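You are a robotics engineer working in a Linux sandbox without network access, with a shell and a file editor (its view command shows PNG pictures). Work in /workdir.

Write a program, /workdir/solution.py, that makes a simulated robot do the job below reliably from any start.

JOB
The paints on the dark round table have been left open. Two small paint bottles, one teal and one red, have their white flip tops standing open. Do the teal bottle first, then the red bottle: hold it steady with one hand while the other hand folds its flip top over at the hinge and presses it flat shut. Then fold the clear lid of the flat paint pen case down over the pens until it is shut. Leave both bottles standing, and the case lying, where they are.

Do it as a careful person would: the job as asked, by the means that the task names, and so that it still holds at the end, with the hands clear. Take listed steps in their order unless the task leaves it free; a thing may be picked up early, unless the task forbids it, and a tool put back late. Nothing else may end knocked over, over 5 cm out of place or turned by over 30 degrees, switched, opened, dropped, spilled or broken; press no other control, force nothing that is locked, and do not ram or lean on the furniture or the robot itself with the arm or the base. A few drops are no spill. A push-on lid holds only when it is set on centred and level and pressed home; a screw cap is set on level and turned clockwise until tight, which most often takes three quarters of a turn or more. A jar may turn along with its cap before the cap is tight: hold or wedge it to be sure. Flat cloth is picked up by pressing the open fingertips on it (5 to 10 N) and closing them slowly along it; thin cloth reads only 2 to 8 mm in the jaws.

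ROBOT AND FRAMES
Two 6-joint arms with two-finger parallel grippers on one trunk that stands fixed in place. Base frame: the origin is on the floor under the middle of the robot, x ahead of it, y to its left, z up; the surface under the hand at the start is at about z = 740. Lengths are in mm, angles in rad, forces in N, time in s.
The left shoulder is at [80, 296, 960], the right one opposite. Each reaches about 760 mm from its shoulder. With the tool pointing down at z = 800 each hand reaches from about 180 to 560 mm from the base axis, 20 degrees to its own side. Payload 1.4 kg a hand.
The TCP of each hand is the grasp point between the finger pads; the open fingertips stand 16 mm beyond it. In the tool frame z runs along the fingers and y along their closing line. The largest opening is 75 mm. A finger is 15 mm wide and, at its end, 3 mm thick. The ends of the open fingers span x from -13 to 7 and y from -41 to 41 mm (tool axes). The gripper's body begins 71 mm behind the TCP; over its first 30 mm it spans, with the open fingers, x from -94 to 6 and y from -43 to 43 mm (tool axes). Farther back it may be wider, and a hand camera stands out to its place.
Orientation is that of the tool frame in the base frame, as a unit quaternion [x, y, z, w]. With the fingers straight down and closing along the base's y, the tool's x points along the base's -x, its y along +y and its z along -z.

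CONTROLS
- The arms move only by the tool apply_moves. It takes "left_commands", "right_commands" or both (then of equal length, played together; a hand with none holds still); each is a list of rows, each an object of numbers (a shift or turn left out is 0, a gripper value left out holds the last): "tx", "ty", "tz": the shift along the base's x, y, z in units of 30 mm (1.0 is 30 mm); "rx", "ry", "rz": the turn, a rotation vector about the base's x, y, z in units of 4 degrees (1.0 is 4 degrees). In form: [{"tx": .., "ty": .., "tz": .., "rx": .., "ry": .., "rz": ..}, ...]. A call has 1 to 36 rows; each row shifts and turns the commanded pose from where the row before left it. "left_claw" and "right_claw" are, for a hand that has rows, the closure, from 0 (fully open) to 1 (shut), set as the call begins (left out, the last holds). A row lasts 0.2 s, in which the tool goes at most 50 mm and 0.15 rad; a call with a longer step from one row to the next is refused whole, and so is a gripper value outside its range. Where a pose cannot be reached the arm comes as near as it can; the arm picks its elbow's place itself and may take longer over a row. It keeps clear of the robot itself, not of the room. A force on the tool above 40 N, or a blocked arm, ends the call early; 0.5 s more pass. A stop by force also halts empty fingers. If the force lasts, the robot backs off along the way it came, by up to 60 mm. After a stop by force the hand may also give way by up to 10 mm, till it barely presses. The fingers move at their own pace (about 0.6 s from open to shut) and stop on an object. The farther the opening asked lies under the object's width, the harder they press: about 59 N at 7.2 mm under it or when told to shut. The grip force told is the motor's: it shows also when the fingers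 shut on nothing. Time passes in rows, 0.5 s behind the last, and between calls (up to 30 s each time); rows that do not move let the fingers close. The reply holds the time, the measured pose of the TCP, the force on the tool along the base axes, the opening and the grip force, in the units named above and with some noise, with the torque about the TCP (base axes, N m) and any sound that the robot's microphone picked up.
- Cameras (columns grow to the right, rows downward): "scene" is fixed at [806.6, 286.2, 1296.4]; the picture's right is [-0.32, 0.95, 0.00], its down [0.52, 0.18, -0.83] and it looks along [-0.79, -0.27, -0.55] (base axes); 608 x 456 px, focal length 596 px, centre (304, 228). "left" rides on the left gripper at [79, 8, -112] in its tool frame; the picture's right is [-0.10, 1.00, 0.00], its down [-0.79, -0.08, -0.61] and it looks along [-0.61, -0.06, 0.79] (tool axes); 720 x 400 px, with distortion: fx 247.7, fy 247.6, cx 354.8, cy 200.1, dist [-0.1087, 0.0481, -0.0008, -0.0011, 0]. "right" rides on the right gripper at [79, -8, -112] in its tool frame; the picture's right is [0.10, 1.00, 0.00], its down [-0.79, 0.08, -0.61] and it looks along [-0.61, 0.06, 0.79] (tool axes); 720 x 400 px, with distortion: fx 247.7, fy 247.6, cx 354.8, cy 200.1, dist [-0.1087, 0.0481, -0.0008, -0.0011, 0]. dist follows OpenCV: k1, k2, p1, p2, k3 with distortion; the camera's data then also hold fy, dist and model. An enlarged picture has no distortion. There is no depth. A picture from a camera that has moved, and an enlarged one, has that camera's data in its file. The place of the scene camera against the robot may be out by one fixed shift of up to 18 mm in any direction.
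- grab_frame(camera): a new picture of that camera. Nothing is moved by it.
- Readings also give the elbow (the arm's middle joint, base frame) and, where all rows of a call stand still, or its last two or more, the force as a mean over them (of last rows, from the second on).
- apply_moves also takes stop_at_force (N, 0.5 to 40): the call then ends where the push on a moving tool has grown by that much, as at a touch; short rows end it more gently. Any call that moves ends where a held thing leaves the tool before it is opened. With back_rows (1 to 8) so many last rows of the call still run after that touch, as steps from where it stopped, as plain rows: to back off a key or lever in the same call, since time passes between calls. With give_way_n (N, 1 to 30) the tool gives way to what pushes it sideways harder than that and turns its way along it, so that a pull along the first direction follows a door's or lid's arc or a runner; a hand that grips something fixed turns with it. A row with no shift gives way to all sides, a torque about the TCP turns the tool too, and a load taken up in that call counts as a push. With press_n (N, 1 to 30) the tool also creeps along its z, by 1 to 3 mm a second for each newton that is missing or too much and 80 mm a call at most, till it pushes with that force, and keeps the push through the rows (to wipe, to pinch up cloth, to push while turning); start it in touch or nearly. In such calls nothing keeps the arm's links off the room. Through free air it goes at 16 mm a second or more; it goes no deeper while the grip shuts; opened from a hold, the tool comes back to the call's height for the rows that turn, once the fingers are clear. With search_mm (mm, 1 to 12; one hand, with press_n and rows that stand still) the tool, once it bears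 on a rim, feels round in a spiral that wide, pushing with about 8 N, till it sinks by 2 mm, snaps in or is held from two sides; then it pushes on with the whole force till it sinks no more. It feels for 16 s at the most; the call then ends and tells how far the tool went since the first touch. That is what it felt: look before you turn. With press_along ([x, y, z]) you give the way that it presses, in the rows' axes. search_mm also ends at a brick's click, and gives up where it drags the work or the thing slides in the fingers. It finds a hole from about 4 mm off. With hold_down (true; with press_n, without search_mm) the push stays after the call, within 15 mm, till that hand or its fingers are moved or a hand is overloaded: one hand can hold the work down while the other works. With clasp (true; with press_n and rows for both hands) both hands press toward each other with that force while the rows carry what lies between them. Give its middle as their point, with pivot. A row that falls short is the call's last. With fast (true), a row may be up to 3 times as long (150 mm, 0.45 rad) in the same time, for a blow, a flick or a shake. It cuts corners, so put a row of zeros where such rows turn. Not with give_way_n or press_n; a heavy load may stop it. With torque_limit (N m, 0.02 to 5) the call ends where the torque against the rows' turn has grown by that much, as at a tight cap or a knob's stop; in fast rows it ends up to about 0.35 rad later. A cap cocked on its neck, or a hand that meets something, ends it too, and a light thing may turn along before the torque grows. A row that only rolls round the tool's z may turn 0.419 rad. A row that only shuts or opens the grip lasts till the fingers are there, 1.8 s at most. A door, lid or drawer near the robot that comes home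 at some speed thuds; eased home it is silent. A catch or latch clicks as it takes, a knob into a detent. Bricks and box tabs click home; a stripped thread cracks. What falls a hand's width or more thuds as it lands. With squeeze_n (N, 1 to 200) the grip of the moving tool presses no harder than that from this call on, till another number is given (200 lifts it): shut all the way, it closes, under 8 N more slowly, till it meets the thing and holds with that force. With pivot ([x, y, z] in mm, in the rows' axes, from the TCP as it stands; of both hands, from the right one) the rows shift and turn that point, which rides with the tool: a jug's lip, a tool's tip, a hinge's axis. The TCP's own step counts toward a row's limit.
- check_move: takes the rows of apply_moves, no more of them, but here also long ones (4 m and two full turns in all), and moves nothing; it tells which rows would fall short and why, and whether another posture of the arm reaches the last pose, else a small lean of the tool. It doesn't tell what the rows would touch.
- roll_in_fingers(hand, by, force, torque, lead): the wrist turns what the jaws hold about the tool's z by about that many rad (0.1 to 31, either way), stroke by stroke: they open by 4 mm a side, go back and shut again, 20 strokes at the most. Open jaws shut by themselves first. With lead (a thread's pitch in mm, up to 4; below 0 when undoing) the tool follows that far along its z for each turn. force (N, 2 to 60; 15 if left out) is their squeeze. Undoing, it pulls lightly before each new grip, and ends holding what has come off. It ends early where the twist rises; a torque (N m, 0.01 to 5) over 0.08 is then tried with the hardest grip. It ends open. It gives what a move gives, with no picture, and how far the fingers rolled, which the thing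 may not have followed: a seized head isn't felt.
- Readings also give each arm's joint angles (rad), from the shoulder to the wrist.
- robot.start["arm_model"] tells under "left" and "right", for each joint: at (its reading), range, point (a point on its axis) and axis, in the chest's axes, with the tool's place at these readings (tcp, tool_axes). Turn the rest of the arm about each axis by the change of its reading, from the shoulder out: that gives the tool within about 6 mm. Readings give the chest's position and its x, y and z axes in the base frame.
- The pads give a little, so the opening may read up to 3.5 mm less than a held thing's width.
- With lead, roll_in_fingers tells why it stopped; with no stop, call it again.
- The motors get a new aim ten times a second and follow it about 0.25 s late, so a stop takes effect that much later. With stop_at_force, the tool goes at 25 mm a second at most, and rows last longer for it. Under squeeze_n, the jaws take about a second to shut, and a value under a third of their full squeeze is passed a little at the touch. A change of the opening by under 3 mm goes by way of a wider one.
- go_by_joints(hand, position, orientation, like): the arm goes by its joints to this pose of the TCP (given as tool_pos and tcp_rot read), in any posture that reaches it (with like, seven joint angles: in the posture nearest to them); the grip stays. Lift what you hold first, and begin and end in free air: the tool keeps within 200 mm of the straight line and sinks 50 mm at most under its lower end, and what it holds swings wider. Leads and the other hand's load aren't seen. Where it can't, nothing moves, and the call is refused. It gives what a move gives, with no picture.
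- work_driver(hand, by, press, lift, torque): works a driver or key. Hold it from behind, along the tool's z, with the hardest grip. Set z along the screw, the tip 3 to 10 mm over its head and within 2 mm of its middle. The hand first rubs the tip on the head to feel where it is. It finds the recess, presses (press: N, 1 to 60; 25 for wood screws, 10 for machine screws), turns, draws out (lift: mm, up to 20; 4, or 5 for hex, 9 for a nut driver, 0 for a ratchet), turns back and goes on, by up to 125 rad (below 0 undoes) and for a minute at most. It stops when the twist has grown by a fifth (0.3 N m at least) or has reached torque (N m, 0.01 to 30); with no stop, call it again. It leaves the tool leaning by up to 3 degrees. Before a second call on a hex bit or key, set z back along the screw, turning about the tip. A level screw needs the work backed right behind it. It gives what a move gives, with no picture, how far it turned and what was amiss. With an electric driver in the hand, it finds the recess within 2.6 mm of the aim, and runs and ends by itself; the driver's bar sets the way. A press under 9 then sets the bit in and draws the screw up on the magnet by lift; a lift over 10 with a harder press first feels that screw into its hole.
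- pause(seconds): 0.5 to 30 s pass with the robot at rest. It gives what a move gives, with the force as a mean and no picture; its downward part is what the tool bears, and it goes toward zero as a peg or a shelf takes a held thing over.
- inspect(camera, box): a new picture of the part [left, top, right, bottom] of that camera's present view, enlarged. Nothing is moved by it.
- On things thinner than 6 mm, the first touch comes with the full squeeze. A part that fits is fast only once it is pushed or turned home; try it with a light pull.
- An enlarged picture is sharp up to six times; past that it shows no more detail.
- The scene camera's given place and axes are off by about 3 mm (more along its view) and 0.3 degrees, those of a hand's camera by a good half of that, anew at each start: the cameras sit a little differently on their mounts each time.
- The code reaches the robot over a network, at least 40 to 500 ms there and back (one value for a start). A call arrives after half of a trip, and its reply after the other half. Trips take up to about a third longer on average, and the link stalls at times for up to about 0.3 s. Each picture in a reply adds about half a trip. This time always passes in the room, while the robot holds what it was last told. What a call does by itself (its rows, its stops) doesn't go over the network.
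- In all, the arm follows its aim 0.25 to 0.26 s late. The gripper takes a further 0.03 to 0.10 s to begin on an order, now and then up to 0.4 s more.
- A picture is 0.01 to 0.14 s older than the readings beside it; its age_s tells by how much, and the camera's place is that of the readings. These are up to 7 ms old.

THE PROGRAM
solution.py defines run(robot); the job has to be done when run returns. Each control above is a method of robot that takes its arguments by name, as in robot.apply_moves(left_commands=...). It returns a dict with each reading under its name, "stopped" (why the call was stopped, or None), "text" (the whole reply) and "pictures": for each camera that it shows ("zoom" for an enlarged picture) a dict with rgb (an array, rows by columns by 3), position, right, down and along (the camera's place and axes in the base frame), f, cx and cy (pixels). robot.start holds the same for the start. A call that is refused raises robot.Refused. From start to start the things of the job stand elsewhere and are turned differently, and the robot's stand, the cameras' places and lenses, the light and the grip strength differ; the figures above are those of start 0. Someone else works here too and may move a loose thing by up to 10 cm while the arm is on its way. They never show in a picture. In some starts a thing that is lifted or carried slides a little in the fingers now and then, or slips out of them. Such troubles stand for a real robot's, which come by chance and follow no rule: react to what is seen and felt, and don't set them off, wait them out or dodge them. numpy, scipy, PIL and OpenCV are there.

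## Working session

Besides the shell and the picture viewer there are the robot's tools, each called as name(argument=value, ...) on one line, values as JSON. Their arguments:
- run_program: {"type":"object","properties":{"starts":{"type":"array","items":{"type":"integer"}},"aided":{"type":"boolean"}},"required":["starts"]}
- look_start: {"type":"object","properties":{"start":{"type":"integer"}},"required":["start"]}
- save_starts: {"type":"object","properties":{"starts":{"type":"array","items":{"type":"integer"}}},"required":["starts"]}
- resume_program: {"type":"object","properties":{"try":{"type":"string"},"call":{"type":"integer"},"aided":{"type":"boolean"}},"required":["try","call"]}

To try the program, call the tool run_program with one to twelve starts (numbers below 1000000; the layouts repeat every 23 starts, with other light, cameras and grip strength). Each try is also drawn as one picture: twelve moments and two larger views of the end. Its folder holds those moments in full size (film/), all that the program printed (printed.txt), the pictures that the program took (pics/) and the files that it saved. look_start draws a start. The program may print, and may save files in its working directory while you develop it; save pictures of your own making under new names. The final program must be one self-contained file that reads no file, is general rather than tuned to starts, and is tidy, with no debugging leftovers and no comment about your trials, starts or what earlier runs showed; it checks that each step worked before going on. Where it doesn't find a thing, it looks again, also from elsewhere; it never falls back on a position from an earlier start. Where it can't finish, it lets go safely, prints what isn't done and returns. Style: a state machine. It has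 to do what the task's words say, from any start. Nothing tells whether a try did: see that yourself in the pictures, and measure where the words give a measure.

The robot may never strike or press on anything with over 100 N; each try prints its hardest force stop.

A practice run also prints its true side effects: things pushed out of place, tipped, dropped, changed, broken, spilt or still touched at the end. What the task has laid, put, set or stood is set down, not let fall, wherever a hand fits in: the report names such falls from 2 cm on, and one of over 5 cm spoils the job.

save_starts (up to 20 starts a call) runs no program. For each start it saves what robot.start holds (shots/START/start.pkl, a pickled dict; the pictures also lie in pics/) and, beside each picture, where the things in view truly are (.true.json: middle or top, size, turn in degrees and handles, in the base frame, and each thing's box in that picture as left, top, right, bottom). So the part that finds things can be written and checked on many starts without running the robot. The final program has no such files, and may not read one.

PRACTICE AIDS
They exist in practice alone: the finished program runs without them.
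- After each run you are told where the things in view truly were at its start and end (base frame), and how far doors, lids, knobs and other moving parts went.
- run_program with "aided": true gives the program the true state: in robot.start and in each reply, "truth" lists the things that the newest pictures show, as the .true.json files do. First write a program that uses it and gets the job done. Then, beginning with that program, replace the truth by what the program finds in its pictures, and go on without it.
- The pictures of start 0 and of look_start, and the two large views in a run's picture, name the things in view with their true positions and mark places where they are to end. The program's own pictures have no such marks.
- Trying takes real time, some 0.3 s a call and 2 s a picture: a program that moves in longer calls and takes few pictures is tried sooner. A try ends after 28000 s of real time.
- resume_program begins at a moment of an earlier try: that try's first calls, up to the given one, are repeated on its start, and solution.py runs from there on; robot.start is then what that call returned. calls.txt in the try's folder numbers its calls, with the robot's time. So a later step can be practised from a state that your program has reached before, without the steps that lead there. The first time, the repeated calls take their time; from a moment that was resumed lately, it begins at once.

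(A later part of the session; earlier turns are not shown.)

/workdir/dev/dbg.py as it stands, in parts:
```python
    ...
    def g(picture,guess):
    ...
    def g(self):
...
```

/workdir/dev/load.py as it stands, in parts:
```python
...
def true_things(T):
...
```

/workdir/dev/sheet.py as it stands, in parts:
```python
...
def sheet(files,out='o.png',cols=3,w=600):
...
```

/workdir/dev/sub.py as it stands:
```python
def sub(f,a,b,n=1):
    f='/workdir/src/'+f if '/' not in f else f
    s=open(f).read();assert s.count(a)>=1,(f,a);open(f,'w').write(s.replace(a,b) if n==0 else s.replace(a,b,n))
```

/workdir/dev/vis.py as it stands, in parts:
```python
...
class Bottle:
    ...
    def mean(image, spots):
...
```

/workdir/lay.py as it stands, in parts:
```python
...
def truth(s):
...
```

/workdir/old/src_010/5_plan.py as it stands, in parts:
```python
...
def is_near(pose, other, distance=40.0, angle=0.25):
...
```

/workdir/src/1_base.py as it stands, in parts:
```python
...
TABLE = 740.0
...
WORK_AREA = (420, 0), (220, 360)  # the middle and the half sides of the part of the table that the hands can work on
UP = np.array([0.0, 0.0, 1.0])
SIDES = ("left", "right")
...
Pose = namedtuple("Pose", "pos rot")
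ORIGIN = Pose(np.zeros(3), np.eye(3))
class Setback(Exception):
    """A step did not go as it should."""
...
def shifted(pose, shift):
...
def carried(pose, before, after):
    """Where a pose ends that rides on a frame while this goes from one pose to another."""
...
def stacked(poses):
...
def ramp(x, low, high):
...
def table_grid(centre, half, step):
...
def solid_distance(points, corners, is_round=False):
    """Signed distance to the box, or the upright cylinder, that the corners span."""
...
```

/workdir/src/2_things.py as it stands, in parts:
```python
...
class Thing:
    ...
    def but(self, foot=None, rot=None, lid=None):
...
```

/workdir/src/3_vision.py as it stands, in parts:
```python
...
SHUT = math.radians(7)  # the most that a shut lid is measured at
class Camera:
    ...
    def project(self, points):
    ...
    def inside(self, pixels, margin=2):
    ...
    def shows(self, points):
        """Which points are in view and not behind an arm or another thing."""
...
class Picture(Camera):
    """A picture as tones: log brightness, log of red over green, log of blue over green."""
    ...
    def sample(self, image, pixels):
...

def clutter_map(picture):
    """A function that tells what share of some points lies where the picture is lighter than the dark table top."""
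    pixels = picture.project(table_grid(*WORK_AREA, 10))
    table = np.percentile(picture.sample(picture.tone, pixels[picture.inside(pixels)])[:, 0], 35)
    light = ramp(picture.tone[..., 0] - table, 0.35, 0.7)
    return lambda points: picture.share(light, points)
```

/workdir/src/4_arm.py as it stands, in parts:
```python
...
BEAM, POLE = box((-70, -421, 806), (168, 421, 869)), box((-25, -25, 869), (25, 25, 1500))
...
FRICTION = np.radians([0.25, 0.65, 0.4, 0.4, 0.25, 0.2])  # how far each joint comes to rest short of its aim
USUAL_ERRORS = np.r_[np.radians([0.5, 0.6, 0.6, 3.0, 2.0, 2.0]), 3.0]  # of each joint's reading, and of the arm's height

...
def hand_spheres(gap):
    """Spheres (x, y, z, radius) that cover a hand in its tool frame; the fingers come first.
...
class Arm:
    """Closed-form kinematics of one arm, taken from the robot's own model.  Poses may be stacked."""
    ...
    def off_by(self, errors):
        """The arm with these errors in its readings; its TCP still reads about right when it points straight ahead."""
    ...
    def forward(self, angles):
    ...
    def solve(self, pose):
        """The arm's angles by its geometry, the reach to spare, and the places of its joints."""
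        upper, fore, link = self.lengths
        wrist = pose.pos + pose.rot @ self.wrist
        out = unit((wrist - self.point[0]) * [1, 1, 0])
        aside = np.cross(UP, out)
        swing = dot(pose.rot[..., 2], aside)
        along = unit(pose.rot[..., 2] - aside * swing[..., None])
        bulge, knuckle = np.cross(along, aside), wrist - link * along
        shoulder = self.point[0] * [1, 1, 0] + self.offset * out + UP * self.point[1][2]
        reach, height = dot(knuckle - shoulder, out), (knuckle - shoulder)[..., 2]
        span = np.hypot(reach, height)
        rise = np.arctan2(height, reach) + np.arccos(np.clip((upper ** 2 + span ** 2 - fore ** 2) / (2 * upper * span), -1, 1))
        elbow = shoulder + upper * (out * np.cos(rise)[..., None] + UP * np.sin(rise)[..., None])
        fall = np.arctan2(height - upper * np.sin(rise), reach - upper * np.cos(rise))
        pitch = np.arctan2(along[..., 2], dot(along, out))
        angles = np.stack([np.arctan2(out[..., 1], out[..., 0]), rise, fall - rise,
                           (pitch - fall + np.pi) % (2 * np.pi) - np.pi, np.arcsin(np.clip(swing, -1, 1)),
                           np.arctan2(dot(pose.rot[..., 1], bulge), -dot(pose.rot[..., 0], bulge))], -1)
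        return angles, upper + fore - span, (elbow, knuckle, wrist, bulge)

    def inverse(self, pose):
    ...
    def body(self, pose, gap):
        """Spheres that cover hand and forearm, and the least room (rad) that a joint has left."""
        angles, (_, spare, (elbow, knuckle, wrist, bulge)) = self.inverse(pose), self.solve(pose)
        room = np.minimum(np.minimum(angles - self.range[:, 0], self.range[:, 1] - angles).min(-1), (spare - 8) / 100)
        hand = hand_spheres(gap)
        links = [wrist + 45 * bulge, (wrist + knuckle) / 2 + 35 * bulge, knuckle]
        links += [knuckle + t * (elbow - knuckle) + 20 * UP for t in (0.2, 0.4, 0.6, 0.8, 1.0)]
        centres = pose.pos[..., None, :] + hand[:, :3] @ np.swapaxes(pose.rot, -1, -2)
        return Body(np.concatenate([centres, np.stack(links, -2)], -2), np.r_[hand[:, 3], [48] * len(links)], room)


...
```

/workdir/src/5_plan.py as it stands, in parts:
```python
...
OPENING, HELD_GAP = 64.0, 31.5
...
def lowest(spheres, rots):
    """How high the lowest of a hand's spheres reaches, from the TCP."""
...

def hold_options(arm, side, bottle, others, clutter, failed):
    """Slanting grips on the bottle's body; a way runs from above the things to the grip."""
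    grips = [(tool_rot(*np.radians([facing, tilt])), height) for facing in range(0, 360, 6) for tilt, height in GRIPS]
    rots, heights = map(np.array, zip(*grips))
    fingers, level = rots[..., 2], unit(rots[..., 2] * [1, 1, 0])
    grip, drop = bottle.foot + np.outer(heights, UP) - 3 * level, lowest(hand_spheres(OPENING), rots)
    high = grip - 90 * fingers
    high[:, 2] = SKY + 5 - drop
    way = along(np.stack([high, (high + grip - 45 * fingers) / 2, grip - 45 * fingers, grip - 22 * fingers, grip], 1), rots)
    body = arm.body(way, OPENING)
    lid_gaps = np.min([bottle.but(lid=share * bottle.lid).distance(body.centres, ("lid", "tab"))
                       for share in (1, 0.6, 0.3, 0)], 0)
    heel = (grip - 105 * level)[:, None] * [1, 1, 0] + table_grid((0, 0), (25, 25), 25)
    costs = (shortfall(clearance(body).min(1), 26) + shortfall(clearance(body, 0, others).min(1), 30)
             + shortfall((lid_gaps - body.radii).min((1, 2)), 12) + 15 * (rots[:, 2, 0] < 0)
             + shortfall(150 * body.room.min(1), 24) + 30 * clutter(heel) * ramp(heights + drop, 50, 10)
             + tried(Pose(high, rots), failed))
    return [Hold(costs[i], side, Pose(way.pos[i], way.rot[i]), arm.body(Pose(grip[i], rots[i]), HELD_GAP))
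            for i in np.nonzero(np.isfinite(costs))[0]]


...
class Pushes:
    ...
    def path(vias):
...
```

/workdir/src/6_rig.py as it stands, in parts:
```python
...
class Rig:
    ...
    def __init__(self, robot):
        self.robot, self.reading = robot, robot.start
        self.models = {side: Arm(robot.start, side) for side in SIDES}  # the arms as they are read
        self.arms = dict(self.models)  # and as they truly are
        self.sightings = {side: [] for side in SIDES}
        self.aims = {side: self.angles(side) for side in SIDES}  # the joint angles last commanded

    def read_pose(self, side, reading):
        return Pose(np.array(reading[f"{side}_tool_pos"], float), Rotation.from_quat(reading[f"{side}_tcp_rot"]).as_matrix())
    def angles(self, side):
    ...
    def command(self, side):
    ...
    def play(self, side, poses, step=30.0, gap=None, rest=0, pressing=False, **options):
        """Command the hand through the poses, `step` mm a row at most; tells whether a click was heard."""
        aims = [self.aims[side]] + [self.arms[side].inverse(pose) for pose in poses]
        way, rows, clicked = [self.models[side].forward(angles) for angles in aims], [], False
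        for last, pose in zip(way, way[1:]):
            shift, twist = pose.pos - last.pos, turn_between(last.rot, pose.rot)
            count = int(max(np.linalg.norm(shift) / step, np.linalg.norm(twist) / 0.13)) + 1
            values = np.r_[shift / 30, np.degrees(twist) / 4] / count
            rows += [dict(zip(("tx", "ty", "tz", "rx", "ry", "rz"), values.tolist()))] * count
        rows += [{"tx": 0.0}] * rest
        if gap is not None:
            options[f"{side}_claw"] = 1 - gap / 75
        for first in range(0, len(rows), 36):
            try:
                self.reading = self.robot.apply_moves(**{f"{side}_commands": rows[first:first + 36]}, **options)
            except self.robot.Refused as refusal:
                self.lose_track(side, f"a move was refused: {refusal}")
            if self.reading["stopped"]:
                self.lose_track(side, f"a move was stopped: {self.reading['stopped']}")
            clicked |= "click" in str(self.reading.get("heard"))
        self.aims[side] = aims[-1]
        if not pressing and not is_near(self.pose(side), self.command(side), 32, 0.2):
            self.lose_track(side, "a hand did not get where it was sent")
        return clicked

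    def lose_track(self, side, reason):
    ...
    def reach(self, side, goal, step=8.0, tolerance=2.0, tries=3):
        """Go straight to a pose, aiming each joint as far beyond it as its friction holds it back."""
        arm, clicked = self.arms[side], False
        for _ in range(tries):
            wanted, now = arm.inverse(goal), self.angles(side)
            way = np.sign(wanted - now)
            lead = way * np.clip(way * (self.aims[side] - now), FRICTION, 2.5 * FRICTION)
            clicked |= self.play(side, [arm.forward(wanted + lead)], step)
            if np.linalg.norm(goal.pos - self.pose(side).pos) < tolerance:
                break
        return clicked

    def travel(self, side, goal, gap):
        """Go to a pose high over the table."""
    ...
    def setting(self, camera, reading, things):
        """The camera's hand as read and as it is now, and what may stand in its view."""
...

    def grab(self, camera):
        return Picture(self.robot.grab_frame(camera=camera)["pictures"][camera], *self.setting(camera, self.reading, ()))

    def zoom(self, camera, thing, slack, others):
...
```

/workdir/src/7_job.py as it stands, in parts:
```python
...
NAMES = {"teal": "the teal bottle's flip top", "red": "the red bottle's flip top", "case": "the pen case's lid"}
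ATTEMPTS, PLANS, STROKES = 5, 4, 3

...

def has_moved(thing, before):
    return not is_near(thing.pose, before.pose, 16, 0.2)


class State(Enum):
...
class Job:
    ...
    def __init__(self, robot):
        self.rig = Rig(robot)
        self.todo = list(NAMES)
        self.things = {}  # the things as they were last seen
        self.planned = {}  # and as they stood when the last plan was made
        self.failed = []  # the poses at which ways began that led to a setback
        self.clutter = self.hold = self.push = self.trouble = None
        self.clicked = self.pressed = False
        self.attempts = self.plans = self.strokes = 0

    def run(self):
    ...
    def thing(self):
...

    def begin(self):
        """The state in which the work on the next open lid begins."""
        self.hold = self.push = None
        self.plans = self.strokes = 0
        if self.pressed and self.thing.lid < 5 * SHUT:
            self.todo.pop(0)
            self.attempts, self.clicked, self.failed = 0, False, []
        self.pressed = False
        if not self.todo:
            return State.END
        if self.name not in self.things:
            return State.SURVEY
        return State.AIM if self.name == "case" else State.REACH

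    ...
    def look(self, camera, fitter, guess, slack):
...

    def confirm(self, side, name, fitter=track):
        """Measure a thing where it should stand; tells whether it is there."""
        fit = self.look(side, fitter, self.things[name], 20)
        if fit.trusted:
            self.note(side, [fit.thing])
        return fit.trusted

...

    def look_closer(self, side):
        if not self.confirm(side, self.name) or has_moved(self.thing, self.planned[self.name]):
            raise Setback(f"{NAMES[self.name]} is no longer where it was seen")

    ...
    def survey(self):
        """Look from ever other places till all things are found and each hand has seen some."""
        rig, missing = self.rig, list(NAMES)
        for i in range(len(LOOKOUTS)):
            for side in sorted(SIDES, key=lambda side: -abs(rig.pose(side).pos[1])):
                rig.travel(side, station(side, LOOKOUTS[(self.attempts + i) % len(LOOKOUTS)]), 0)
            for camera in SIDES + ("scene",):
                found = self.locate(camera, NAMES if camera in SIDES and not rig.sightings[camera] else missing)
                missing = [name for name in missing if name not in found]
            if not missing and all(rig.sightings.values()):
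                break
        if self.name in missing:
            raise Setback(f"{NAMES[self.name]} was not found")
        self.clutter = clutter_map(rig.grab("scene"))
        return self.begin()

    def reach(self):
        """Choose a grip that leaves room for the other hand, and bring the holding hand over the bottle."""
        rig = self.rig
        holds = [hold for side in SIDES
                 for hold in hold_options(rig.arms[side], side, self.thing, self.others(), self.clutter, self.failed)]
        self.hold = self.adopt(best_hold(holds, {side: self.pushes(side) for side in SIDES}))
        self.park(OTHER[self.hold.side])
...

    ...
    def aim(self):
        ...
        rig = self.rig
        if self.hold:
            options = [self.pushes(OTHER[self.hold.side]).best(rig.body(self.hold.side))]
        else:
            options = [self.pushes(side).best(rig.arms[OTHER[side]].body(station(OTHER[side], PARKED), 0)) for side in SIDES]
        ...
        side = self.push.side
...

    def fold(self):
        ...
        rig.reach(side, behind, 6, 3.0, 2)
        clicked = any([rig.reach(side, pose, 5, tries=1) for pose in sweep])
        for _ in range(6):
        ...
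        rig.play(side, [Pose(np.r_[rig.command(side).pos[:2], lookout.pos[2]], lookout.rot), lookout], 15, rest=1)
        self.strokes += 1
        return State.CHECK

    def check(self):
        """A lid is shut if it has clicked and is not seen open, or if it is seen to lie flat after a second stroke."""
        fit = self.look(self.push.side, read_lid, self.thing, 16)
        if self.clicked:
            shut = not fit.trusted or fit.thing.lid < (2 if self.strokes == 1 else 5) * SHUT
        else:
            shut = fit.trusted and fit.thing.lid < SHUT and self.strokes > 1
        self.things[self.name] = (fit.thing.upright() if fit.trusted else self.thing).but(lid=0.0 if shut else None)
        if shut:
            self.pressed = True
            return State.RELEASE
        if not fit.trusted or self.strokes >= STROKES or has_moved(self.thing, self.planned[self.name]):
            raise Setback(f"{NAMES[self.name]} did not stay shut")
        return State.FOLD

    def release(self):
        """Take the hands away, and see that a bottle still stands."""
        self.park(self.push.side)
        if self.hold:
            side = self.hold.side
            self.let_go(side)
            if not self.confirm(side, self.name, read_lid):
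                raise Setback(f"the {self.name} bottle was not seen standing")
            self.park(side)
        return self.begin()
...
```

```bash
cd /workdir; cat > dev/e5.py <<'E'
# true joint offsets per run, from trusted sightings of unmoved things
exec(open('/workdir/dev/load.py').read())
def gather(run,qmin=0.7):
    n=int(run.split('start')[1]);st=pickle.load(open(run+'/log.pkl','rb'))['start'];T=true_things(truth(n%23));out=[];done=set()
    models={s:Arm(st,s) for s in SIDES}
    for f in sorted(glob.glob(run+'/m*.pkl')):
        d=pickle.load(open(f,'rb'))
        if d['cam']=='scene' or d['q']<0.45 or d['e']<10: continue
        nm=d['out'][0];seen=(Case if nm=='case' else Bottle)(*d['out']);rd,tr=[Pose(*h) for h in d['hand']]
        if d['state'] in('check','release'): done.add(nm)
        out.append(dict(f=f[-8:-4],side=d['cam'],name=nm,loc=carried(seen.pose,tr,ORIGIN),seen=seen,true=T[nm],q=models[d['cam']].inverse(rd),state=d['state'],good=d['q']>qmin and nm not in done))
    return models,out
if __name__=='__main__':
  for run in sys.argv[1:]:
    models,M=gather(run)
    for side in SIDES:
        L=[m for m in M if m['side']==side and m['good']]
        q=np.array([m['q'] for m in L]);loc=stacked([m['loc'] for m in L]);tr=stacked([m['true'].pose for m in L])
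        def res(x):
            s=carried(loc,ORIGIN,models[side].off_by(x).forward(q))
            return np.c_[s.pos+np.r_[x[7:9],0]-tr.pos,np.degrees(Rotation.from_matrix(s.rot@tr.rot.transpose(0,2,1)).as_rotvec())]
        sig=np.r_[np.radians([1.5,1.5,1.5,4,3,3]),6,6,6]
        s=least_squares(lambda x:np.r_[(res(x*sig)*[1,1,1,1.5,1.5,.7]).ravel(),x],np.zeros(9),loss='soft_l1',f_scale=2);x=s.x*sig
        err=np.array([m['seen'].centre-m['true'].centre for m in L[1:]])
        print(run[9:],side[0],len(L),'off',np.degrees(x[:6]).round(1),'zxy',x[6:].round(0),'rms',np.sqrt((res(x)**2).mean(0)).round(1),'online max xy',np.hypot(*err[3:,:2].T).max(initial=0).round(0))
E
python dev/e5.py runs/011*; cat > dev/c1.py <<'E'
exec(open('/workdir/dev/load.py').read())
L=[]
for n in map(int,sys.argv[1:]):
    st=pickle.load(open(f'shots/{n}/start.pkl','rb'));p=Picture(st['pictures']['scene']);g=table_grid((450,50),(250,350),1.5)
    sh=(len(np.arange(-350,350+1e-6,1.5)),-1)
    rgb=p.sample(np.asarray(st['pictures']['scene']['rgb'],np.float32),p.project(g)).reshape(*sh,3)[...,::-1]
    m=clutter_map(p)(g[:,None]).reshape(sh)
    im=np.hstack([rgb,np.dstack([m*255]*3)]).astype(np.uint8);cv2.imwrite(f'/tmp/c{n}.png',im);L.append(f'/tmp/c{n}.png')
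sheet(L,cols=2,w=700)
E
python dev/c1.py 1 2 20 30
```

```text
start47 l 11 off [ 0.2  0.4  0.6 -1.1  1.8  3. ] zxy [-2. -1.  0.] rms [1.7 1.9 1.  0.3 0.2 0.5] online max xy 5.0
start47 r 16 off [-0.7  0.2 -0.2 -0.7 -2.1 -2.2] zxy [ 0. -0. -1.] rms [0.7 0.8 0.6 0.4 0.3 0.5] online max xy 5.0
start52 l 9 off [-0.2  0.3  0.   0.1  1.2 -1. ] zxy [ 1. -1.  2.] rms [1.1 1.  1.3 0.6 0.5 0.6] online max xy 4.0
start52 r 11 off [-1.5  0.9 -0.7  1.9 -3.1 -3.6] zxy [-0. -0. -1.] rms [0.4 0.6 0.7 0.2 0.4 0.5] online max xy 9.0
start58 l 7 off [-0.4  0.8 -0.3 -1.5 -0.1 -2.6] zxy [1. 3. 3.] rms [0.8 1.4 1.  0.7 0.3 0.5] online max xy 5.0
start58 r 10 off [-0.9  0.6  0.8  5.9 -1.8  0.1] zxy [ 4.  0. -4.] rms [0.6 0.6 0.7 0.3 0.3 0.5] online max xy 6.0
start60 l 10 off [ 0.1  0.2  0.1 -4.4 -0.5  2.4] zxy [ 3.  0. -2.] rms [0.5 1.2 1.1 0.5 0.3 0.3] online max xy 2.0
start60 r 9 off [-0.5  0.2  0.3 -1.8 -0.5 -1.2] zxy [ 1. -0. -4.] rms [0.7 0.8 1.1 0.6 0.4 0.6] online max xy 5.0
start65 l 10 off [ 0.7  0.9 -0.8 -0.   1.6  3.2] zxy [2. 5. 2.] rms [0.8 1.8 0.8 0.6 0.5 0.4] online max xy 7.0
start65 r 12 off [-0.2 -0.2  0.3  1.6  1.4  0.1] zxy [-2. -0. -3.] rms [1.8 0.7 1.1 0.6 0.2 0.8] online max xy 5.0
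start66 l 11 off [-0.6  0.9 -0.5  2.9 -1.8  0. ] zxy [ 0.  4. -0.] rms [0.9 2.  0.9 0.4 0.5 1.1] online max xy 9.0
start66 r 14 off [-2.   2.8 -1.1 -0.4 -3.4  0.6] zxy [ 2.  1. -5.] rms [1.2 1.6 1.6 1.  0.8 1. ] online max xy 17.0
```

View /workdir/o.png

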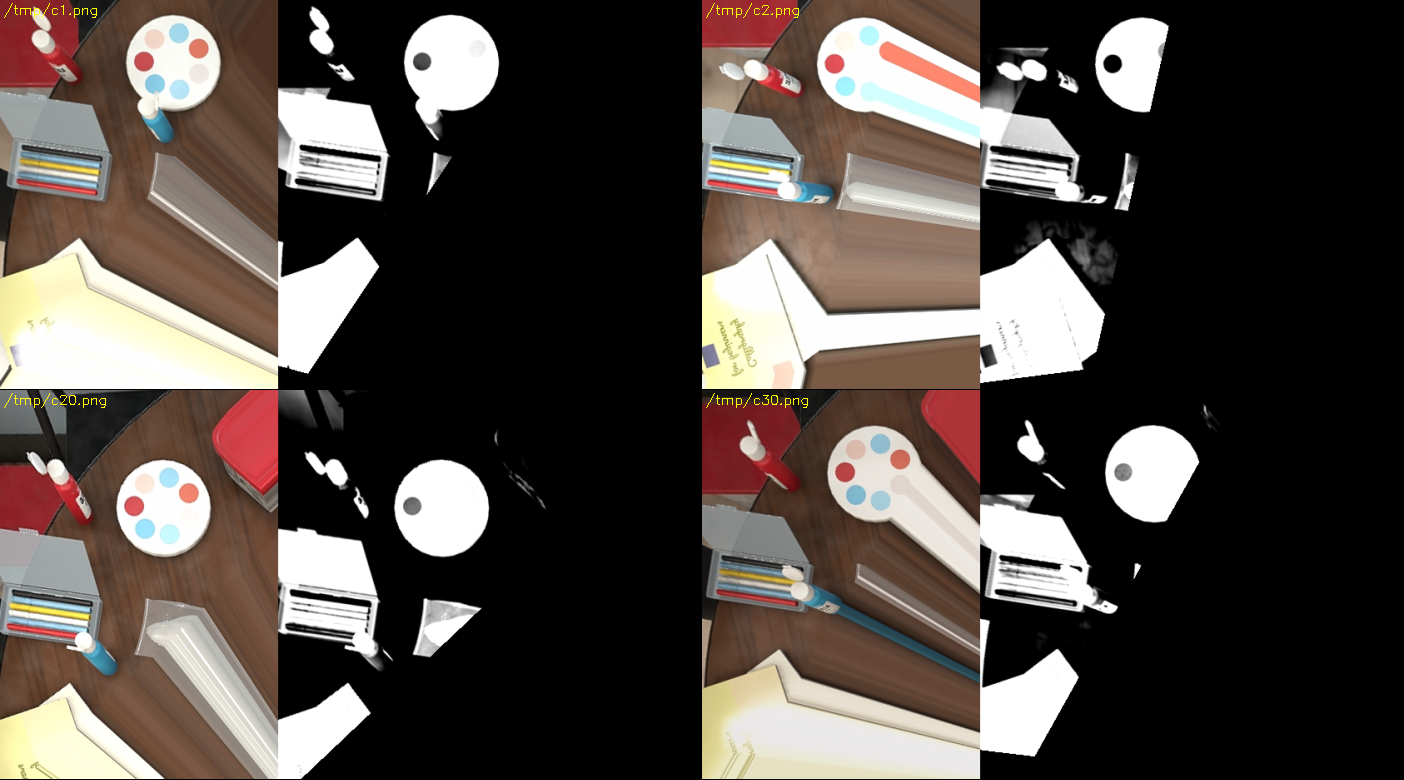

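```bash
cd /workdir; ls runs/011_start47/pics | head -20; head -12 runs/011_start47/calls.txt; ls runs/011_start65/film; cat > dev/s1.py <<'E'
exec(open('/workdir/dev/load.py').read())
run=sys.argv[1];D=pickle.load(open(run+'/log.pkl','rb'));A={s:Arm(D['start'],s) for s in SIDES};q={}
names=['finger']*46+['rail']*16+['motor']*4+['m2']+['mount']*4+['cam']*2+['wrist','wr2','knuckle']+['fore']*4+['elbow']
gap={s:0 for s in SIDES}
for e in D['log']:
    q[e['side']]=e['q']
    if 'gap' in e['k'] and e['k']['gap'] is not None: gap[e['side']]=max(e['k']['gap'],31*('squeeze_n' in e['k']))
    if len(q)==2 and float(sys.argv[2])<=e['t']<=float(sys.argv[3]):
        B={s:A[s].body(A[s].forward(q[s]),gap[s]) for s in SIDES};l,r=B['left'],B['right']
        d=np.linalg.norm(l.centres[:,None]-r.centres,axis=-1)-l.radii[:,None]-r.radii;i,j=np.unravel_index(d.argmin(),d.shape)
        d2=d.copy();d2[:46]=999;d2[:,:46]=999;i2,j2=np.unravel_index(d2.argmin(),d.shape)
        b=B[e['side']];st=np.minimum(solid_distance(b.centres,BEAM),solid_distance(b.centres,POLE,True))-b.radii
        print(e['t'],e['side'],np.round(e['q'],2),'sep',d.min().round(0),names[i],names[j],'|',d2.min().round(0),names[i2],names[j2],'stand',st.min().round(0),names[st.argmin()],'elbow',b.centres[-1].round(0),'knuckle',b.centres[-6].round(0))
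E
python dev/s1.py runs/011_start65 124 131;python dev/s1.py runs/011_start65 274 285; python dev/s1.py runs/011_start65 303 308; grep -c "leant\|out of reach" runs/011*/dbg.txt
```

```text
000_left.json
000_left.png
000_right.json
000_right.png
000_scene.json
000_scene.png
004_left.json
004_left.png
005_zoom.json
005_zoom.png
006_zoom.json
006_zoom.png
007_zoom.json
007_zoom.png
008_zoom.json
008_zoom.png
009_right.json
009_right.png
010_zoom.json
010_zoom.png
1 2.4 s apply_moves
2 5.2 s apply_moves
3 5.3 s grab_frame
4 5.6 s inspect
5 6.3 s inspect
6 6.8 s inspect
7 7.5 s inspect
8 8.1 s grab_frame
9 8.4 s inspect
10 9.4 s inspect
11 10.4 s inspect
12 11.3 s grab_frame
00_0s.png
01_18s.png
02_43s.png
03_74s.png
04_105s.png
05_132s.png
06_166s.png
07_207s.png
08_257s.png
09_339s.png
10_421s.png
11_499s.png
125.2 left [ 1.24  0.79  1.19  0.93  1.93 -1.69] sep 55.0 rail cam | 55.0 rail cam stand 55.0 rail elbow [ 128.  103. 1165.] knuckle [ 208. -132. 1102.]
128.0 left [ 1.21  0.95  0.89  1.04  1.93 -1.73] sep 25.0 finger cam | 32.0 wrist fore stand 72.0 rail elbow [ 143.   79. 1133.] knuckle [ 231. -157. 1104.]
129.1 left [ 1.21  0.96  0.89  1.05  1.93 -1.73] sep 25.0 finger cam | 28.0 rail cam stand 71.0 rail elbow [ 145.   79. 1131.] knuckle [ 234. -157. 1099.]
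130.2 left [ 1.21  0.97  0.89  1.05  1.93 -1.73] sep 25.0 finger cam | 28.0 rail cam stand 71.0 rail elbow [ 145.   78. 1130.] knuckle [ 235. -157. 1099.]
275.2 left [ 1.32  0.8   1.28  0.72  2.2  -1.07] sep 72.0 finger cam | 76.0 rail cam stand 31.0 rail elbow [ 112.   98. 1165.] knuckle [ 172. -138. 1078.]
278.0 left [ 1.26  0.96  1.02  0.82  2.2  -1.13] sep 34.0 finger cam | 34.0 rail cam stand 55.0 rail elbow [ 132.   75. 1132.] knuckle [ 207. -162. 1070.]
279.2 left [ 1.26  0.96  1.02  0.82  2.2  -1.13] sep 35.0 finger cam | 35.0 rail cam stand 54.0 rail elbow [ 132.   75. 1132.] knuckle [ 207. -162. 1070.]
280.4 left [ 1.26  0.96  1.01  0.82  2.2  -1.13] sep 34.0 finger cam | 35.0 rail cam stand 55.0 rail elbow [ 132.   74. 1131.] knuckle [ 207. -163. 1070.]
282.3 left [ 1.26  0.99  1.05  0.75  2.2  -1.13] sep 27.0 finger finger | 33.0 rail cam stand 49.0 rail elbow [ 133.   71. 1126.] knuckle [ 207. -164. 1050.]
283.5 left [ 1.26  0.99  1.05  0.75  2.2  -1.13] sep 27.0 finger finger | 33.0 rail cam stand 49.0 rail elbow [ 133.   71. 1126.] knuckle [ 207. -164. 1050.]
303.1 left [ 1.32  0.8   1.26  0.74  2.21 -1.07] sep 69.0 finger cam | 76.0 rail cam stand 34.0 rail elbow [ 112.   96. 1164.] knuckle [ 172. -141. 1082.]
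306.8 left [ 1.3   0.86  1.16  0.77  2.21 -1.09] sep 54.0 finger cam | 60.0 rail cam stand 42.0 rail elbow [ 119.   87. 1151.] knuckle [ 185. -151. 1079.]
runs/011_start47/dbg.txt:0
runs/011_start52/dbg.txt:0
runs/011_start58/dbg.txt:0
runs/011_start60/dbg.txt:0
runs/011_start65/dbg.txt:4
runs/011_start66/dbg.txt:0
```

```bash
cd /workdir; sed -i "s/d2\[:46\]=999;d2\[:,:46\]=999/d2[:73]=999;d2[:,:73]=999/" dev/s1.py; python dev/s1.py runs/011_start65 124 129|cut -c1-100;python dev/s1.py runs/011_start65 274 283|cut -c1-100; python dev/s1.py runs/011_start65 303 308|cut -c1-100;  grep "leant\|out of reach" runs/011_start65/dbg.txt | cut -c1-30,90-300; python dev/sheet.py 2 700 runs/011_start65/film/05_132s.png runs/011_start65/film/06_166s.png runs/011_start47/pics/004_left.png runs/011_start47/pics/009_right.png
```

```text
125.2 left [ 1.24  0.79  1.19  0.93  1.93 -1.69] sep 55.0 rail cam | 63.0 wrist fore stand 55.0 rail
128.0 left [ 1.21  0.95  0.89  1.04  1.93 -1.73] sep 25.0 finger cam | 32.0 wrist fore stand 72.0 ra
275.2 left [ 1.32  0.8   1.28  0.72  2.2  -1.07] sep 72.0 finger cam | 85.0 wr2 elbow stand 31.0 rai
278.0 left [ 1.26  0.96  1.02  0.82  2.2  -1.13] sep 34.0 finger cam | 53.0 wr2 fore stand 55.0 rail
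279.2 left [ 1.26  0.96  1.02  0.82  2.2  -1.13] sep 35.0 finger cam | 53.0 wr2 fore stand 54.0 rail
280.4 left [ 1.26  0.96  1.01  0.82  2.2  -1.13] sep 34.0 finger cam | 53.0 wr2 fore stand 55.0 rail
282.3 left [ 1.26  0.99  1.05  0.75  2.2  -1.13] sep 27.0 finger finger | 62.0 wr2 fore stand 49.0 r
303.1 left [ 1.32  0.8   1.26  0.74  2.21 -1.07] sep 69.0 finger cam | 82.0 wr2 elbow stand 34.0 rai
306.8 left [ 1.3   0.86  1.16  0.77  2.21 -1.09] sep 54.0 finger cam | 69.0 wr2 elbow stand 42.0 rai
      l t128.0 at [ 345.5 -177.1 ['left hand out of reach, approached as far as the arm can: row 5 (row 5: the arm would meet the other arm; short by 8.0 mm and 0.0 rad)']
      l t278.0 at [ 340.  -167['the left forearm leant on something, up to 6 N']
      l t306.8 at [ 318.4 -159.1 ['left hand out of reach, approached as far as the arm can: row 3 (row 3: the arm would meet the other arm; short by 9.0 mm and 0.0 rad)']
      l t378.3 at [ 344.8 -175.1 ['left hand out of reach, approached as far as the arm can: row 4 (row 4: the arm would meet the other arm; short by 8.0 mm and 0.0 rad)']
```

View /workdir/o.png

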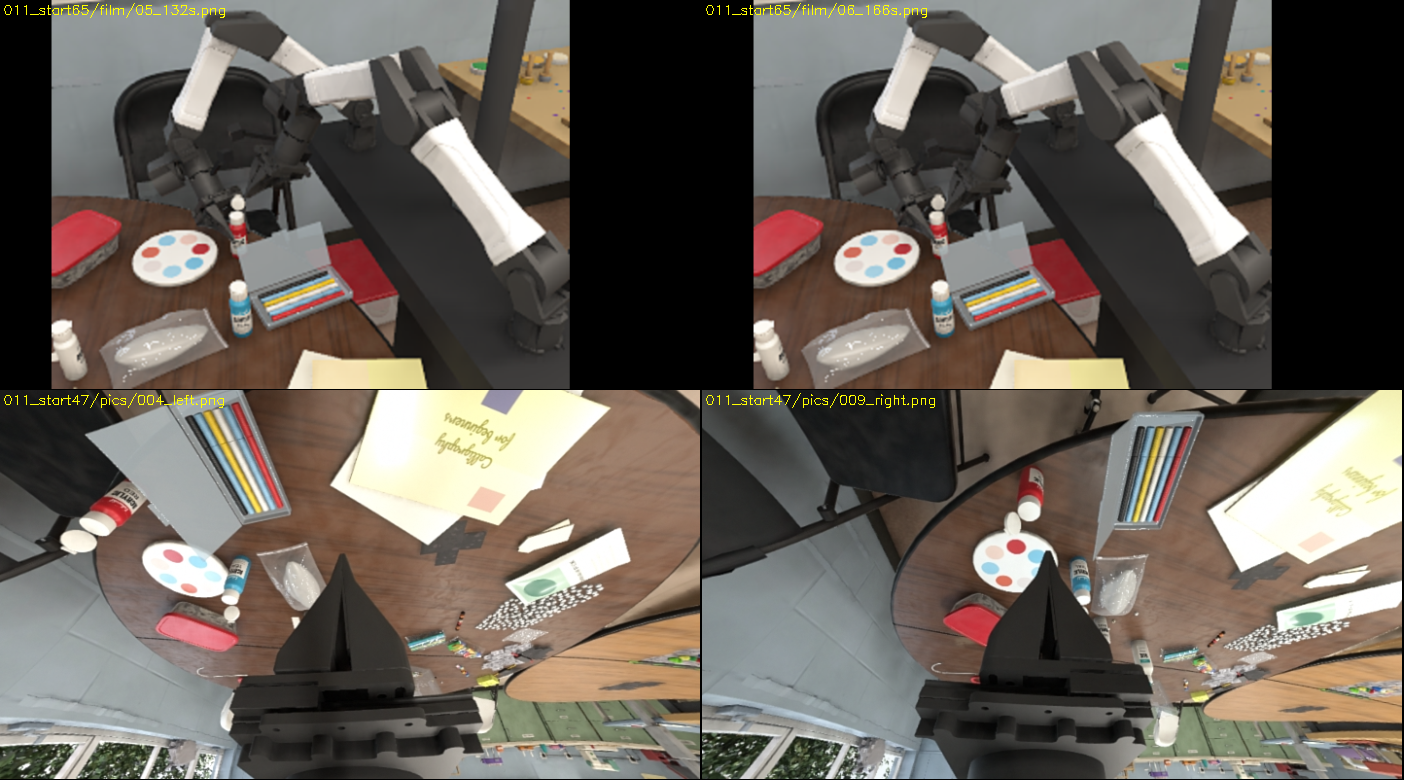

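```bash
cd /workdir; python - <<'E'
import sys;sys.path.insert(0,'/workdir/dev')
from sub import sub
f='4_arm.py'
sub(f,'return angles, upper + fore - span, (elbow, knuckle, wrist, bulge)','return angles, upper + fore - span, (shoulder, elbow, knuckle, wrist, bulge)')
sub(f,'(_, spare, (elbow, knuckle, wrist, bulge))','(_, spare, (shoulder, elbow, knuckle, wrist, bulge))')
sub(f,'''(0.2, 0.4, 0.6, 0.8, 1.0)]
''','''(0.2, 0.4, 0.6, 0.8, 1.0)]
        links += [elbow + t * (shoulder - elbow) for t in (0.2, 0.4, 0.6, 0.8)]
''')
sub(f,'cover hand and forearm','cover hand and arm')
sub('/workdir/dev/s1.py',"+['elbow']","+['elbow']+['upper']*4")
E
python dev/s1.py runs/011_start65 124 133|cut -c1-100;python dev/s1.py runs/011_start65 274 290|cut -c1-100; python dev/s1.py runs/011_start65 303 308|cut -c1-100;python dev/s1.py runs/011_start65 374 395|cut -c1-100; for r in 47 52 58 60 66; do python dev/s1.py runs/011_start$r 0 999 | sed 's/.*sep//' | awk '{if($5<m||!n){m=$5;l=$0};n=1} END{print l}' | cut -c1-70; done
```

```text
125.2 left [ 1.24  0.79  1.19  0.93  1.93 -1.69] sep 21.0 wrist upper | 21.0 wrist upper stand 55.0 
128.0 left [ 1.21  0.95  0.89  1.04  1.93 -1.73] sep 7.0 wrist upper | 7.0 wrist upper stand 72.0 ra
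129.1 left [ 1.21  0.96  0.89  1.05  1.93 -1.73] sep 11.0 wrist upper | 11.0 wrist upper stand 71.0 
130.2 left [ 1.21  0.97  0.89  1.05  1.93 -1.73] sep 11.0 wrist upper | 11.0 wrist upper stand 71.0 
132.1 left [ 1.21  0.99  0.94  0.95  1.93 -1.73] sep 14.0 finger finger | 17.0 wrist upper stand 60.
275.2 left [ 1.32  0.8   1.28  0.72  2.2  -1.07] sep 5.0 wrist upper | 5.0 wrist upper stand 31.0 ra
278.0 left [ 1.26  0.96  1.02  0.82  2.2  -1.13] sep -5.0 wrist upper | -5.0 wrist upper stand 55.0 
279.2 left [ 1.26  0.96  1.02  0.82  2.2  -1.13] sep -5.0 wrist upper | -5.0 wrist upper stand 54.0 
280.4 left [ 1.26  0.96  1.01  0.82  2.2  -1.13] sep -5.0 wrist upper | -5.0 wrist upper stand 55.0 
282.3 left [ 1.26  0.99  1.05  0.75  2.2  -1.13] sep 6.0 wrist upper | 6.0 wrist upper stand 49.0 ra
283.5 left [ 1.26  0.99  1.05  0.75  2.2  -1.13] sep 6.0 wrist upper | 6.0 wrist upper stand 49.0 ra
285.2 left [ 1.24  0.96  1.16  0.65  2.19 -1.15] sep 21.0 finger finger | 26.0 wr2 upper stand 58.0 
287.1 left [ 1.22  0.88  1.24  0.63  2.18 -1.18] sep 27.0 wrist upper | 27.0 wrist upper stand 64.0 
289.2 left [ 1.2   0.88  1.32  0.53  2.18 -1.2 ] sep 30.0 rail cam | 45.0 wrist upper stand 70.0 rai
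303.1 left [ 1.32  0.8   1.26  0.74  2.21 -1.07] sep 2.0 wrist upper | 2.0 wrist upper stand 34.0 ra
306.8 left [ 1.3   0.86  1.16  0.77  2.21 -1.09] sep -3.0 wrist upper | -3.0 wrist upper stand 42.0 
375.8 left [ 1.25  0.8   1.24  0.79  2.03 -1.41] sep 16.0 wrist upper | 16.0 wrist upper stand 46.0 
378.3 left [ 1.23  0.93  1.    0.87  2.03 -1.43] sep 2.0 wrist upper | 2.0 wrist upper stand 63.0 ra
379.7 left [ 1.22  0.94  1.    0.88  2.03 -1.44] sep 6.0 wrist upper | 6.0 wrist upper stand 61.0 ra
380.9 left [ 1.22  0.94  1.01  0.88  2.02 -1.44] sep 7.0 wrist upper | 7.0 wrist upper stand 61.0 ra
383.0 left [ 1.22  0.99  1.04  0.78  2.02 -1.44] sep 10.0 finger finger | 17.0 wr2 upper stand 53.0 
384.1 left [ 1.22  0.99  1.03  0.8   2.03 -1.44] sep 12.0 finger finger | 17.0 wr2 upper stand 53.0 
386.1 left [ 1.19  0.92  1.15  0.74  2.01 -1.47] sep 22.0 rail cam | 32.0 wrist upper stand 61.0 rai
388.1 left [ 1.17  0.9   1.22  0.7   2.01 -1.49] sep 23.0 finger finger | 48.0 wrist upper stand 66.
389.8 left [ 1.16  0.85  1.28  0.64  2.01 -1.51] sep 16.0 rail cam | 53.0 wrist upper stand 76.0 rai
391.4 left [ 1.16  0.85  1.28  0.62  2.01 -1.51] sep 15.0 rail cam | 53.0 wrist upper stand 77.0 rai
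392.9 left [ 1.15  0.86  1.28  0.61  2.01 -1.51] sep 14.0 rail cam | 54.0 wrist upper stand 78.0 upp
394.4 left [ 1.15  0.87  1.27  0.61  2.01 -1.51] sep 14.0 rail cam | 56.0 wrist upper stand 77.0 upp
 9.0 rail cam | 148.0 wrist fore stand 70.0 upper elbow [103. 250. 987
 17.0 cam rail | 131.0 fore wrist stand 76.0 upper elbow [ 106. -260. 
 55.0 upper wrist | 55.0 upper wrist stand 75.0 rail elbow [  78. -253
 19.0 finger finger | 135.0 wrist wr2 stand 73.0 upper elbow [106. 257
 -1.0 finger finger | 98.0 wrist wrist stand 95.0 upper elbow [  92.  
```

```bash
cd /workdir; python - <<'E'
import sys;sys.path.insert(0,'/workdir/dev')
from sub import sub
sub('4_arm.py','[48] * len(links)','[54] * len(links)')
sub('4_arm.py','[0.5, 0.6, 0.6, 3.0, 2.0, 2.0]','[0.8, 0.8, 0.6, 3.0, 2.0, 2.0]')
f='3_vision.py'
s=open('/workdir/src/'+f).read();s=s[:s.index('def clutter_map')]+'''def clutter(picture, points):
    """For each point, how surely (0 to 1) the picture shows something other than the dark table top in line with it."""
    pixels = picture.project(table_grid(*WORK_AREA, 10))
    table = np.percentile(picture.sample(picture.tone, pixels[picture.inside(pixels)])[:, 0], 35)
    light = cv2.dilate(ramp(picture.tone[..., 0] - table, 0.35, 0.7), np.ones((5, 5)))
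    return np.where(picture.shows(points), picture.sample(light, picture.project(points)), 1.0)
''';open('/workdir/src/'+f,'w').write(s)
f='5_plan.py'
sub(f,'def hold_options(arm, side, bottle, others, clutter, failed):','''def clutter_cost(body, views):
    """A cost for each body, by its low parts that all the views see in line with something lying on the table."""
    bottoms = body.centres - body.radii[:, None] * UP
    risk = ramp(bottoms[..., 2] - TABLE, 56, 44)
    risk[risk > 0] *= np.min([clutter(picture, bottoms[risk > 0]) for picture in views], 0)
    return 35 * ramp(risk.sum(1), 0, 3)


def hold_options(arm, side, bottle, others, views, failed):''')
sub(f,'''    heel = (grip - 105 * level)[:, None] * [1, 1, 0] + table_grid((0, 0), (25, 25), 25)
''','')
sub(f,'30 * clutter(heel) * ramp(heights + drop, 50, 10)','clutter_cost(arm.body(Pose(grip, rots), OPENING), views)')
sub(f,'''grip, drop = bottle.foot + np.outer(heights, UP) - 3 * level, lowest(hand_spheres(OPENING), rots)''','''grip = bottle.foot + np.outer(heights, UP) - 3 * level''')
sub(f,'SKY + 5 - drop','SKY + 5 - lowest(hand_spheres(OPENING), rots)')
f='6_rig.py'
sub(f,'''  # the joint angles last commanded
''','''  # the joint angles last commanded
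        self.clicked = False
''')
sub(f,'''mm a row at most; tells whether a click was heard."""
        aims = [self.aims[side]] + [self.arms[side].inverse(pose) for pose in poses]
        way, rows, clicked = [self.models[side].forward(angles) for angles in aims], [], False
''','''mm a row at most, and listen for a click."""
        before, aims = self.angles(side), [self.aims[side]] + [self.arms[side].inverse(pose) for pose in poses]
        way, rows = [self.models[side].forward(angles) for angles in aims], []
''')
sub(f,'''            if self.reading["stopped"]:
                self.lose_track(side, f"a move was stopped: {self.reading['stopped']}")
            clicked |= "click" in str(self.reading.get("heard"))
        self.aims[side] = aims[-1]
        if not pressing and not is_near(self.pose(side), self.command(side), 32, 0.2):
            self.lose_track(side, "a hand did not get where it was sent")
        return clicked
''','''            self.clicked |= "click" in str(self.reading.get("heard"))
            if self.reading["stopped"] or any(words in self.reading["text"] for words in ("out of reach", "leant on")):
                self.lose_track(side, "an arm was stopped on its way")
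        self.aims[side] = aims[-1]
        if not pressing:
            self.settle(side, self.angles(side) - before)

    def settle(self, side, moved):
        """Rows only add to the aim, so correct the record of it by where the joints that moved have come to rest."""
        if not is_near(self.pose(side), self.command(side), 32, 0.2):
            self.lose_track(side, "a hand did not get where it was sent")
        drift = self.angles(side) + FRICTION * np.sign(moved) - self.aims[side]
        self.aims[side] = self.aims[side] + 0.3 * drift * (np.abs(moved) > 0.005)
''')
sub(f,'''        arm, clicked = self.arms[side], False
        for _ in range(tries):
''','''        arm = self.arms[side]
        for _ in range(tries):
''')
sub(f,'''            clicked |= self.play(side, [arm.forward(wanted + lead)], step)
            if np.linalg.norm(goal.pos - self.pose(side).pos) < tolerance:
                break
        return clicked
''','''            self.play(side, [arm.forward(wanted + lead)], step)
            if is_near(self.pose(side), goal, tolerance, 0.1):
                return
        if tries > 1 and not is_near(self.pose(side), goal, 9, 0.1):
            raise Setback("something is in a hand's way")
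''')
sub(f,'''    def grab(self, camera):
        return Picture(self.robot.grab_frame(camera=camera)["pictures"][camera], *self.setting(camera, self.reading, ()))''','''    def grab(self, camera):
        data = self.robot.grab_frame(camera=camera)["pictures"][camera]
        return Picture(data, *self.setting(camera, self.reading, ()))''')
f='7_job.py'
sub(f,'''        self.clutter = self.hold = self.push = self.trouble = None
        self.clicked = self.pressed = False
        self.attempts = self.plans = self.strokes = 0
''','''        self.views = []  # the table as both hands saw it in the survey
        self.hold = self.push = self.trouble = None
        self.attempts = self.plans = self.strokes = self.presses = 0
''')
sub(f,'''    def begin(self):
        """The state in which the work on the next open lid begins."""
        self.hold = self.push = None
        self.plans = self.strokes = 0
        if self.pressed and self.thing.lid < 5 * SHUT:
            self.todo.pop(0)
            self.attempts, self.clicked, self.failed = 0, False, []
        self.pressed = False
''','''    def is_shut(self):
        """A lid is shut if it has clicked and does not look open, or if it lies flat after being pressed twice."""
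        return self.thing.lid < 5 * SHUT if self.rig.clicked else self.thing.lid < SHUT and self.presses > 1

    def begin(self):
        """The state in which the work on the next open lid begins."""
        if self.is_shut():
            self.todo.pop(0)
            self.attempts, self.strokes, self.presses, self.failed = 0, 0, 0, []
        self.hold, self.push, self.plans, self.rig.clicked = None, None, 0, False
''')
sub(f,'''    def confirm(self, side, name, fitter=track):
        """Measure a thing where it should stand; tells whether it is there."""
        fit = self.look(side, fitter, self.things[name], 20)
''','''    def confirm(self, side, name):
        """Measure a thing where it should stand; tells whether it is there."""
        fit = self.look(side, read_lid if name == self.name and self.strokes else track, self.things[name], 20)
''')
sub(f,'''    def look_closer(self, side):
        if not self.confirm(side, self.name) or has_moved(self.thing, self.planned[self.name]):
''','''    def look_closer(self, side, slack=16):
        if not self.confirm(side, self.name) or has_moved(self.thing, self.planned[self.name], slack):
''')
sub(f,'''def has_moved(thing, before):
    return not is_near(thing.pose, before.pose, 16, 0.2)''','''def has_moved(thing, before, slack=16):
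    return not is_near(thing.pose, before.pose, slack, 0.25)''')
sub(f,'self.clutter = clutter_map(rig.grab("scene"))','self.views = [rig.grab(side) for side in SIDES]')
sub(f,'self.clutter, self.failed','self.views, self.failed')
sub(f,'''        if self.hold:
            self.look_closer(side)
''','''        if self.hold:
            self.look_closer(side, 30)
''')
s=open('/workdir/src/'+f).read();a=s.index('        clicked = any(');b=s.index('    def release(')
s=s[:a]+'''        self.strokes += 1
        for pose in sweep:
            rig.reach(side, pose, 5, tries=1)
        for _ in range(6):
            latched = rig.clicked
            miss = np.clip(sweep[-1].pos - rig.pose(side).pos, -3, 3) * [0.5, 0.5, 0]
            rig.play(side, [shifted(rig.command(side), miss - 6 * UP)], 3, pressing=True)
            if latched:
                break
        self.presses += 1
        rig.play(side, [shifted(rig.pose(side), 30 * UP)], 10)
        rig.play(side, [Pose(np.r_[rig.command(side).pos[:2], lookout.pos[2]], lookout.rot), lookout], 15, rest=1)
        return State.CHECK

    def check(self):
        """Look at the lid, and fold it again if it is not shut."""
        seen = self.confirm(self.push.side, self.name)
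        if self.rig.clicked and not seen:
            self.things[self.name] = self.thing.but(lid=0.0)
        if self.is_shut():
            return State.RELEASE
        self.rig.clicked = False
        if not seen or self.strokes % STROKES == 0 or has_moved(self.thing, self.planned[self.name], 30):
            raise Setback(f"{NAMES[self.name]} did not stay shut")
        return State.FOLD

'''+s[b:];open('/workdir/src/'+f,'w').write(s)
sub(f,'self.confirm(side, self.name, read_lid)','self.confirm(side, self.name)')
sub(f,'ATTEMPTS, PLANS, STROKES = 5, 4, 3','ATTEMPTS, PLANS, STROKES = 6, 4, 2')
E
cat dev/p3.py; grep -n "Picture(" dev/p*.py dev/c1.py; cat runs/011_start47/pics/004_left.json
```

```text
exec(open('/workdir/dev/load.py').read())
def ang(R):
    f=math.degrees(math.atan2(R[1,0],R[0,0]));return f'f{f:.0f} tilt{math.degrees(math.acos(min(1,-R[2,2]))):.0f}'
for s in map(int,sys.argv[1:]) if len(sys.argv)>1 else range(23):
    st=pickle.load(open(f'shots/{s}/start.pkl','rb'));W=true_things(truth(s));A={h:Arm(st,h) for h in SIDES}
    park={h:Pose(np.array([250,330*g,1000.]),tool_rot(math.pi,-.2)) for h,g in(('left',1),('right',-1))}
    o=f'{s:2d}'
    for n in('teal','red'):
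        t=time.time();others=[b for k,b in W.items() if k!=n]
        holds=[h for side in SIDES for h in hold_options(A[side],side,park[side],W[n],others,lambda p:0)]
        P={side:Pushes(A[side],side,park[side],W[n],others) for side in SIDES}
        h=best_hold(holds,P)
        if h is None: o+=f' | {n} NONE';continue
        p=P[OTHER[h.side]].best(h.body);pb=A[p.side].body(p.way,0);hb=A[h.side].body(h.way,64)
        r1=route(A[h.side],park[h.side],Pose(h.way.pos[0],h.way.rot[0]),64,A[p.side].body(park[p.side],0))
        r2=route(A[p.side],park[p.side],Pose(p.way.pos[0],p.way.rot[0]),0,h.body)
        o+=f' | {n} {h.side[0]} {ang(h.way.rot[0])} h{h.way.pos[-1,2]-740:.0f} c{h.cost:.0f} cl{clearance(hb,0,others).min():.0f} rm{hb.room.min():.2f}; {ang(p.way.rot[0])} c{p.cost:.0f} sep{separation(pb.centres,pb.radii,h.body).min():.0f} rm{pb.room.min():.2f} r{len(r1 or [])},{len(r2 or [])} {time.time()-t:.0f}s'
        W[n]=W[n].but(lid=0.)
    others=[W['teal'],W['red']];t=time.time()
    p=min((Pushes(A[side],side,park[side],W['case'],others).best(A[OTHER[side]].body(park[OTHER[side]],0)) for side in SIDES),key=lambda p:p.cost if p else 1e9)
    o+=f' | case {p.side[0]} {ang(p.way.rot[0])} c{p.cost:.0f} cl{clearance(A[p.side].body(p.way,0),0,others).min():.0f} off{(p.way.pos[2]-W["case"].pivot)@W["case"].rot[:,1]:.0f} {time.time()-t:.0f}s'
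    print(o,flush=True)
dev/c1.py:4:    st=pickle.load(open(f'shots/{n}/start.pkl','rb'));p=Picture(st['pictures']['scene']);g=table_grid((450,50),(250,350),1.5)
{"position": [170.0, 154.7, 1083.2], "right": [0.0936, 0.9955, 0.0186], "down": [0.6494, -0.0752, 0.7568], "along": [0.7547, -0.0588, -0.6534], "f": 247.7, "cx": 354.8, "cy": 200.1, "fy": 247.6, "dist": [-0.1087, 0.0481, -0.0008, -0.0011, 0], "model": "radial", "age_s": 0.033}
```

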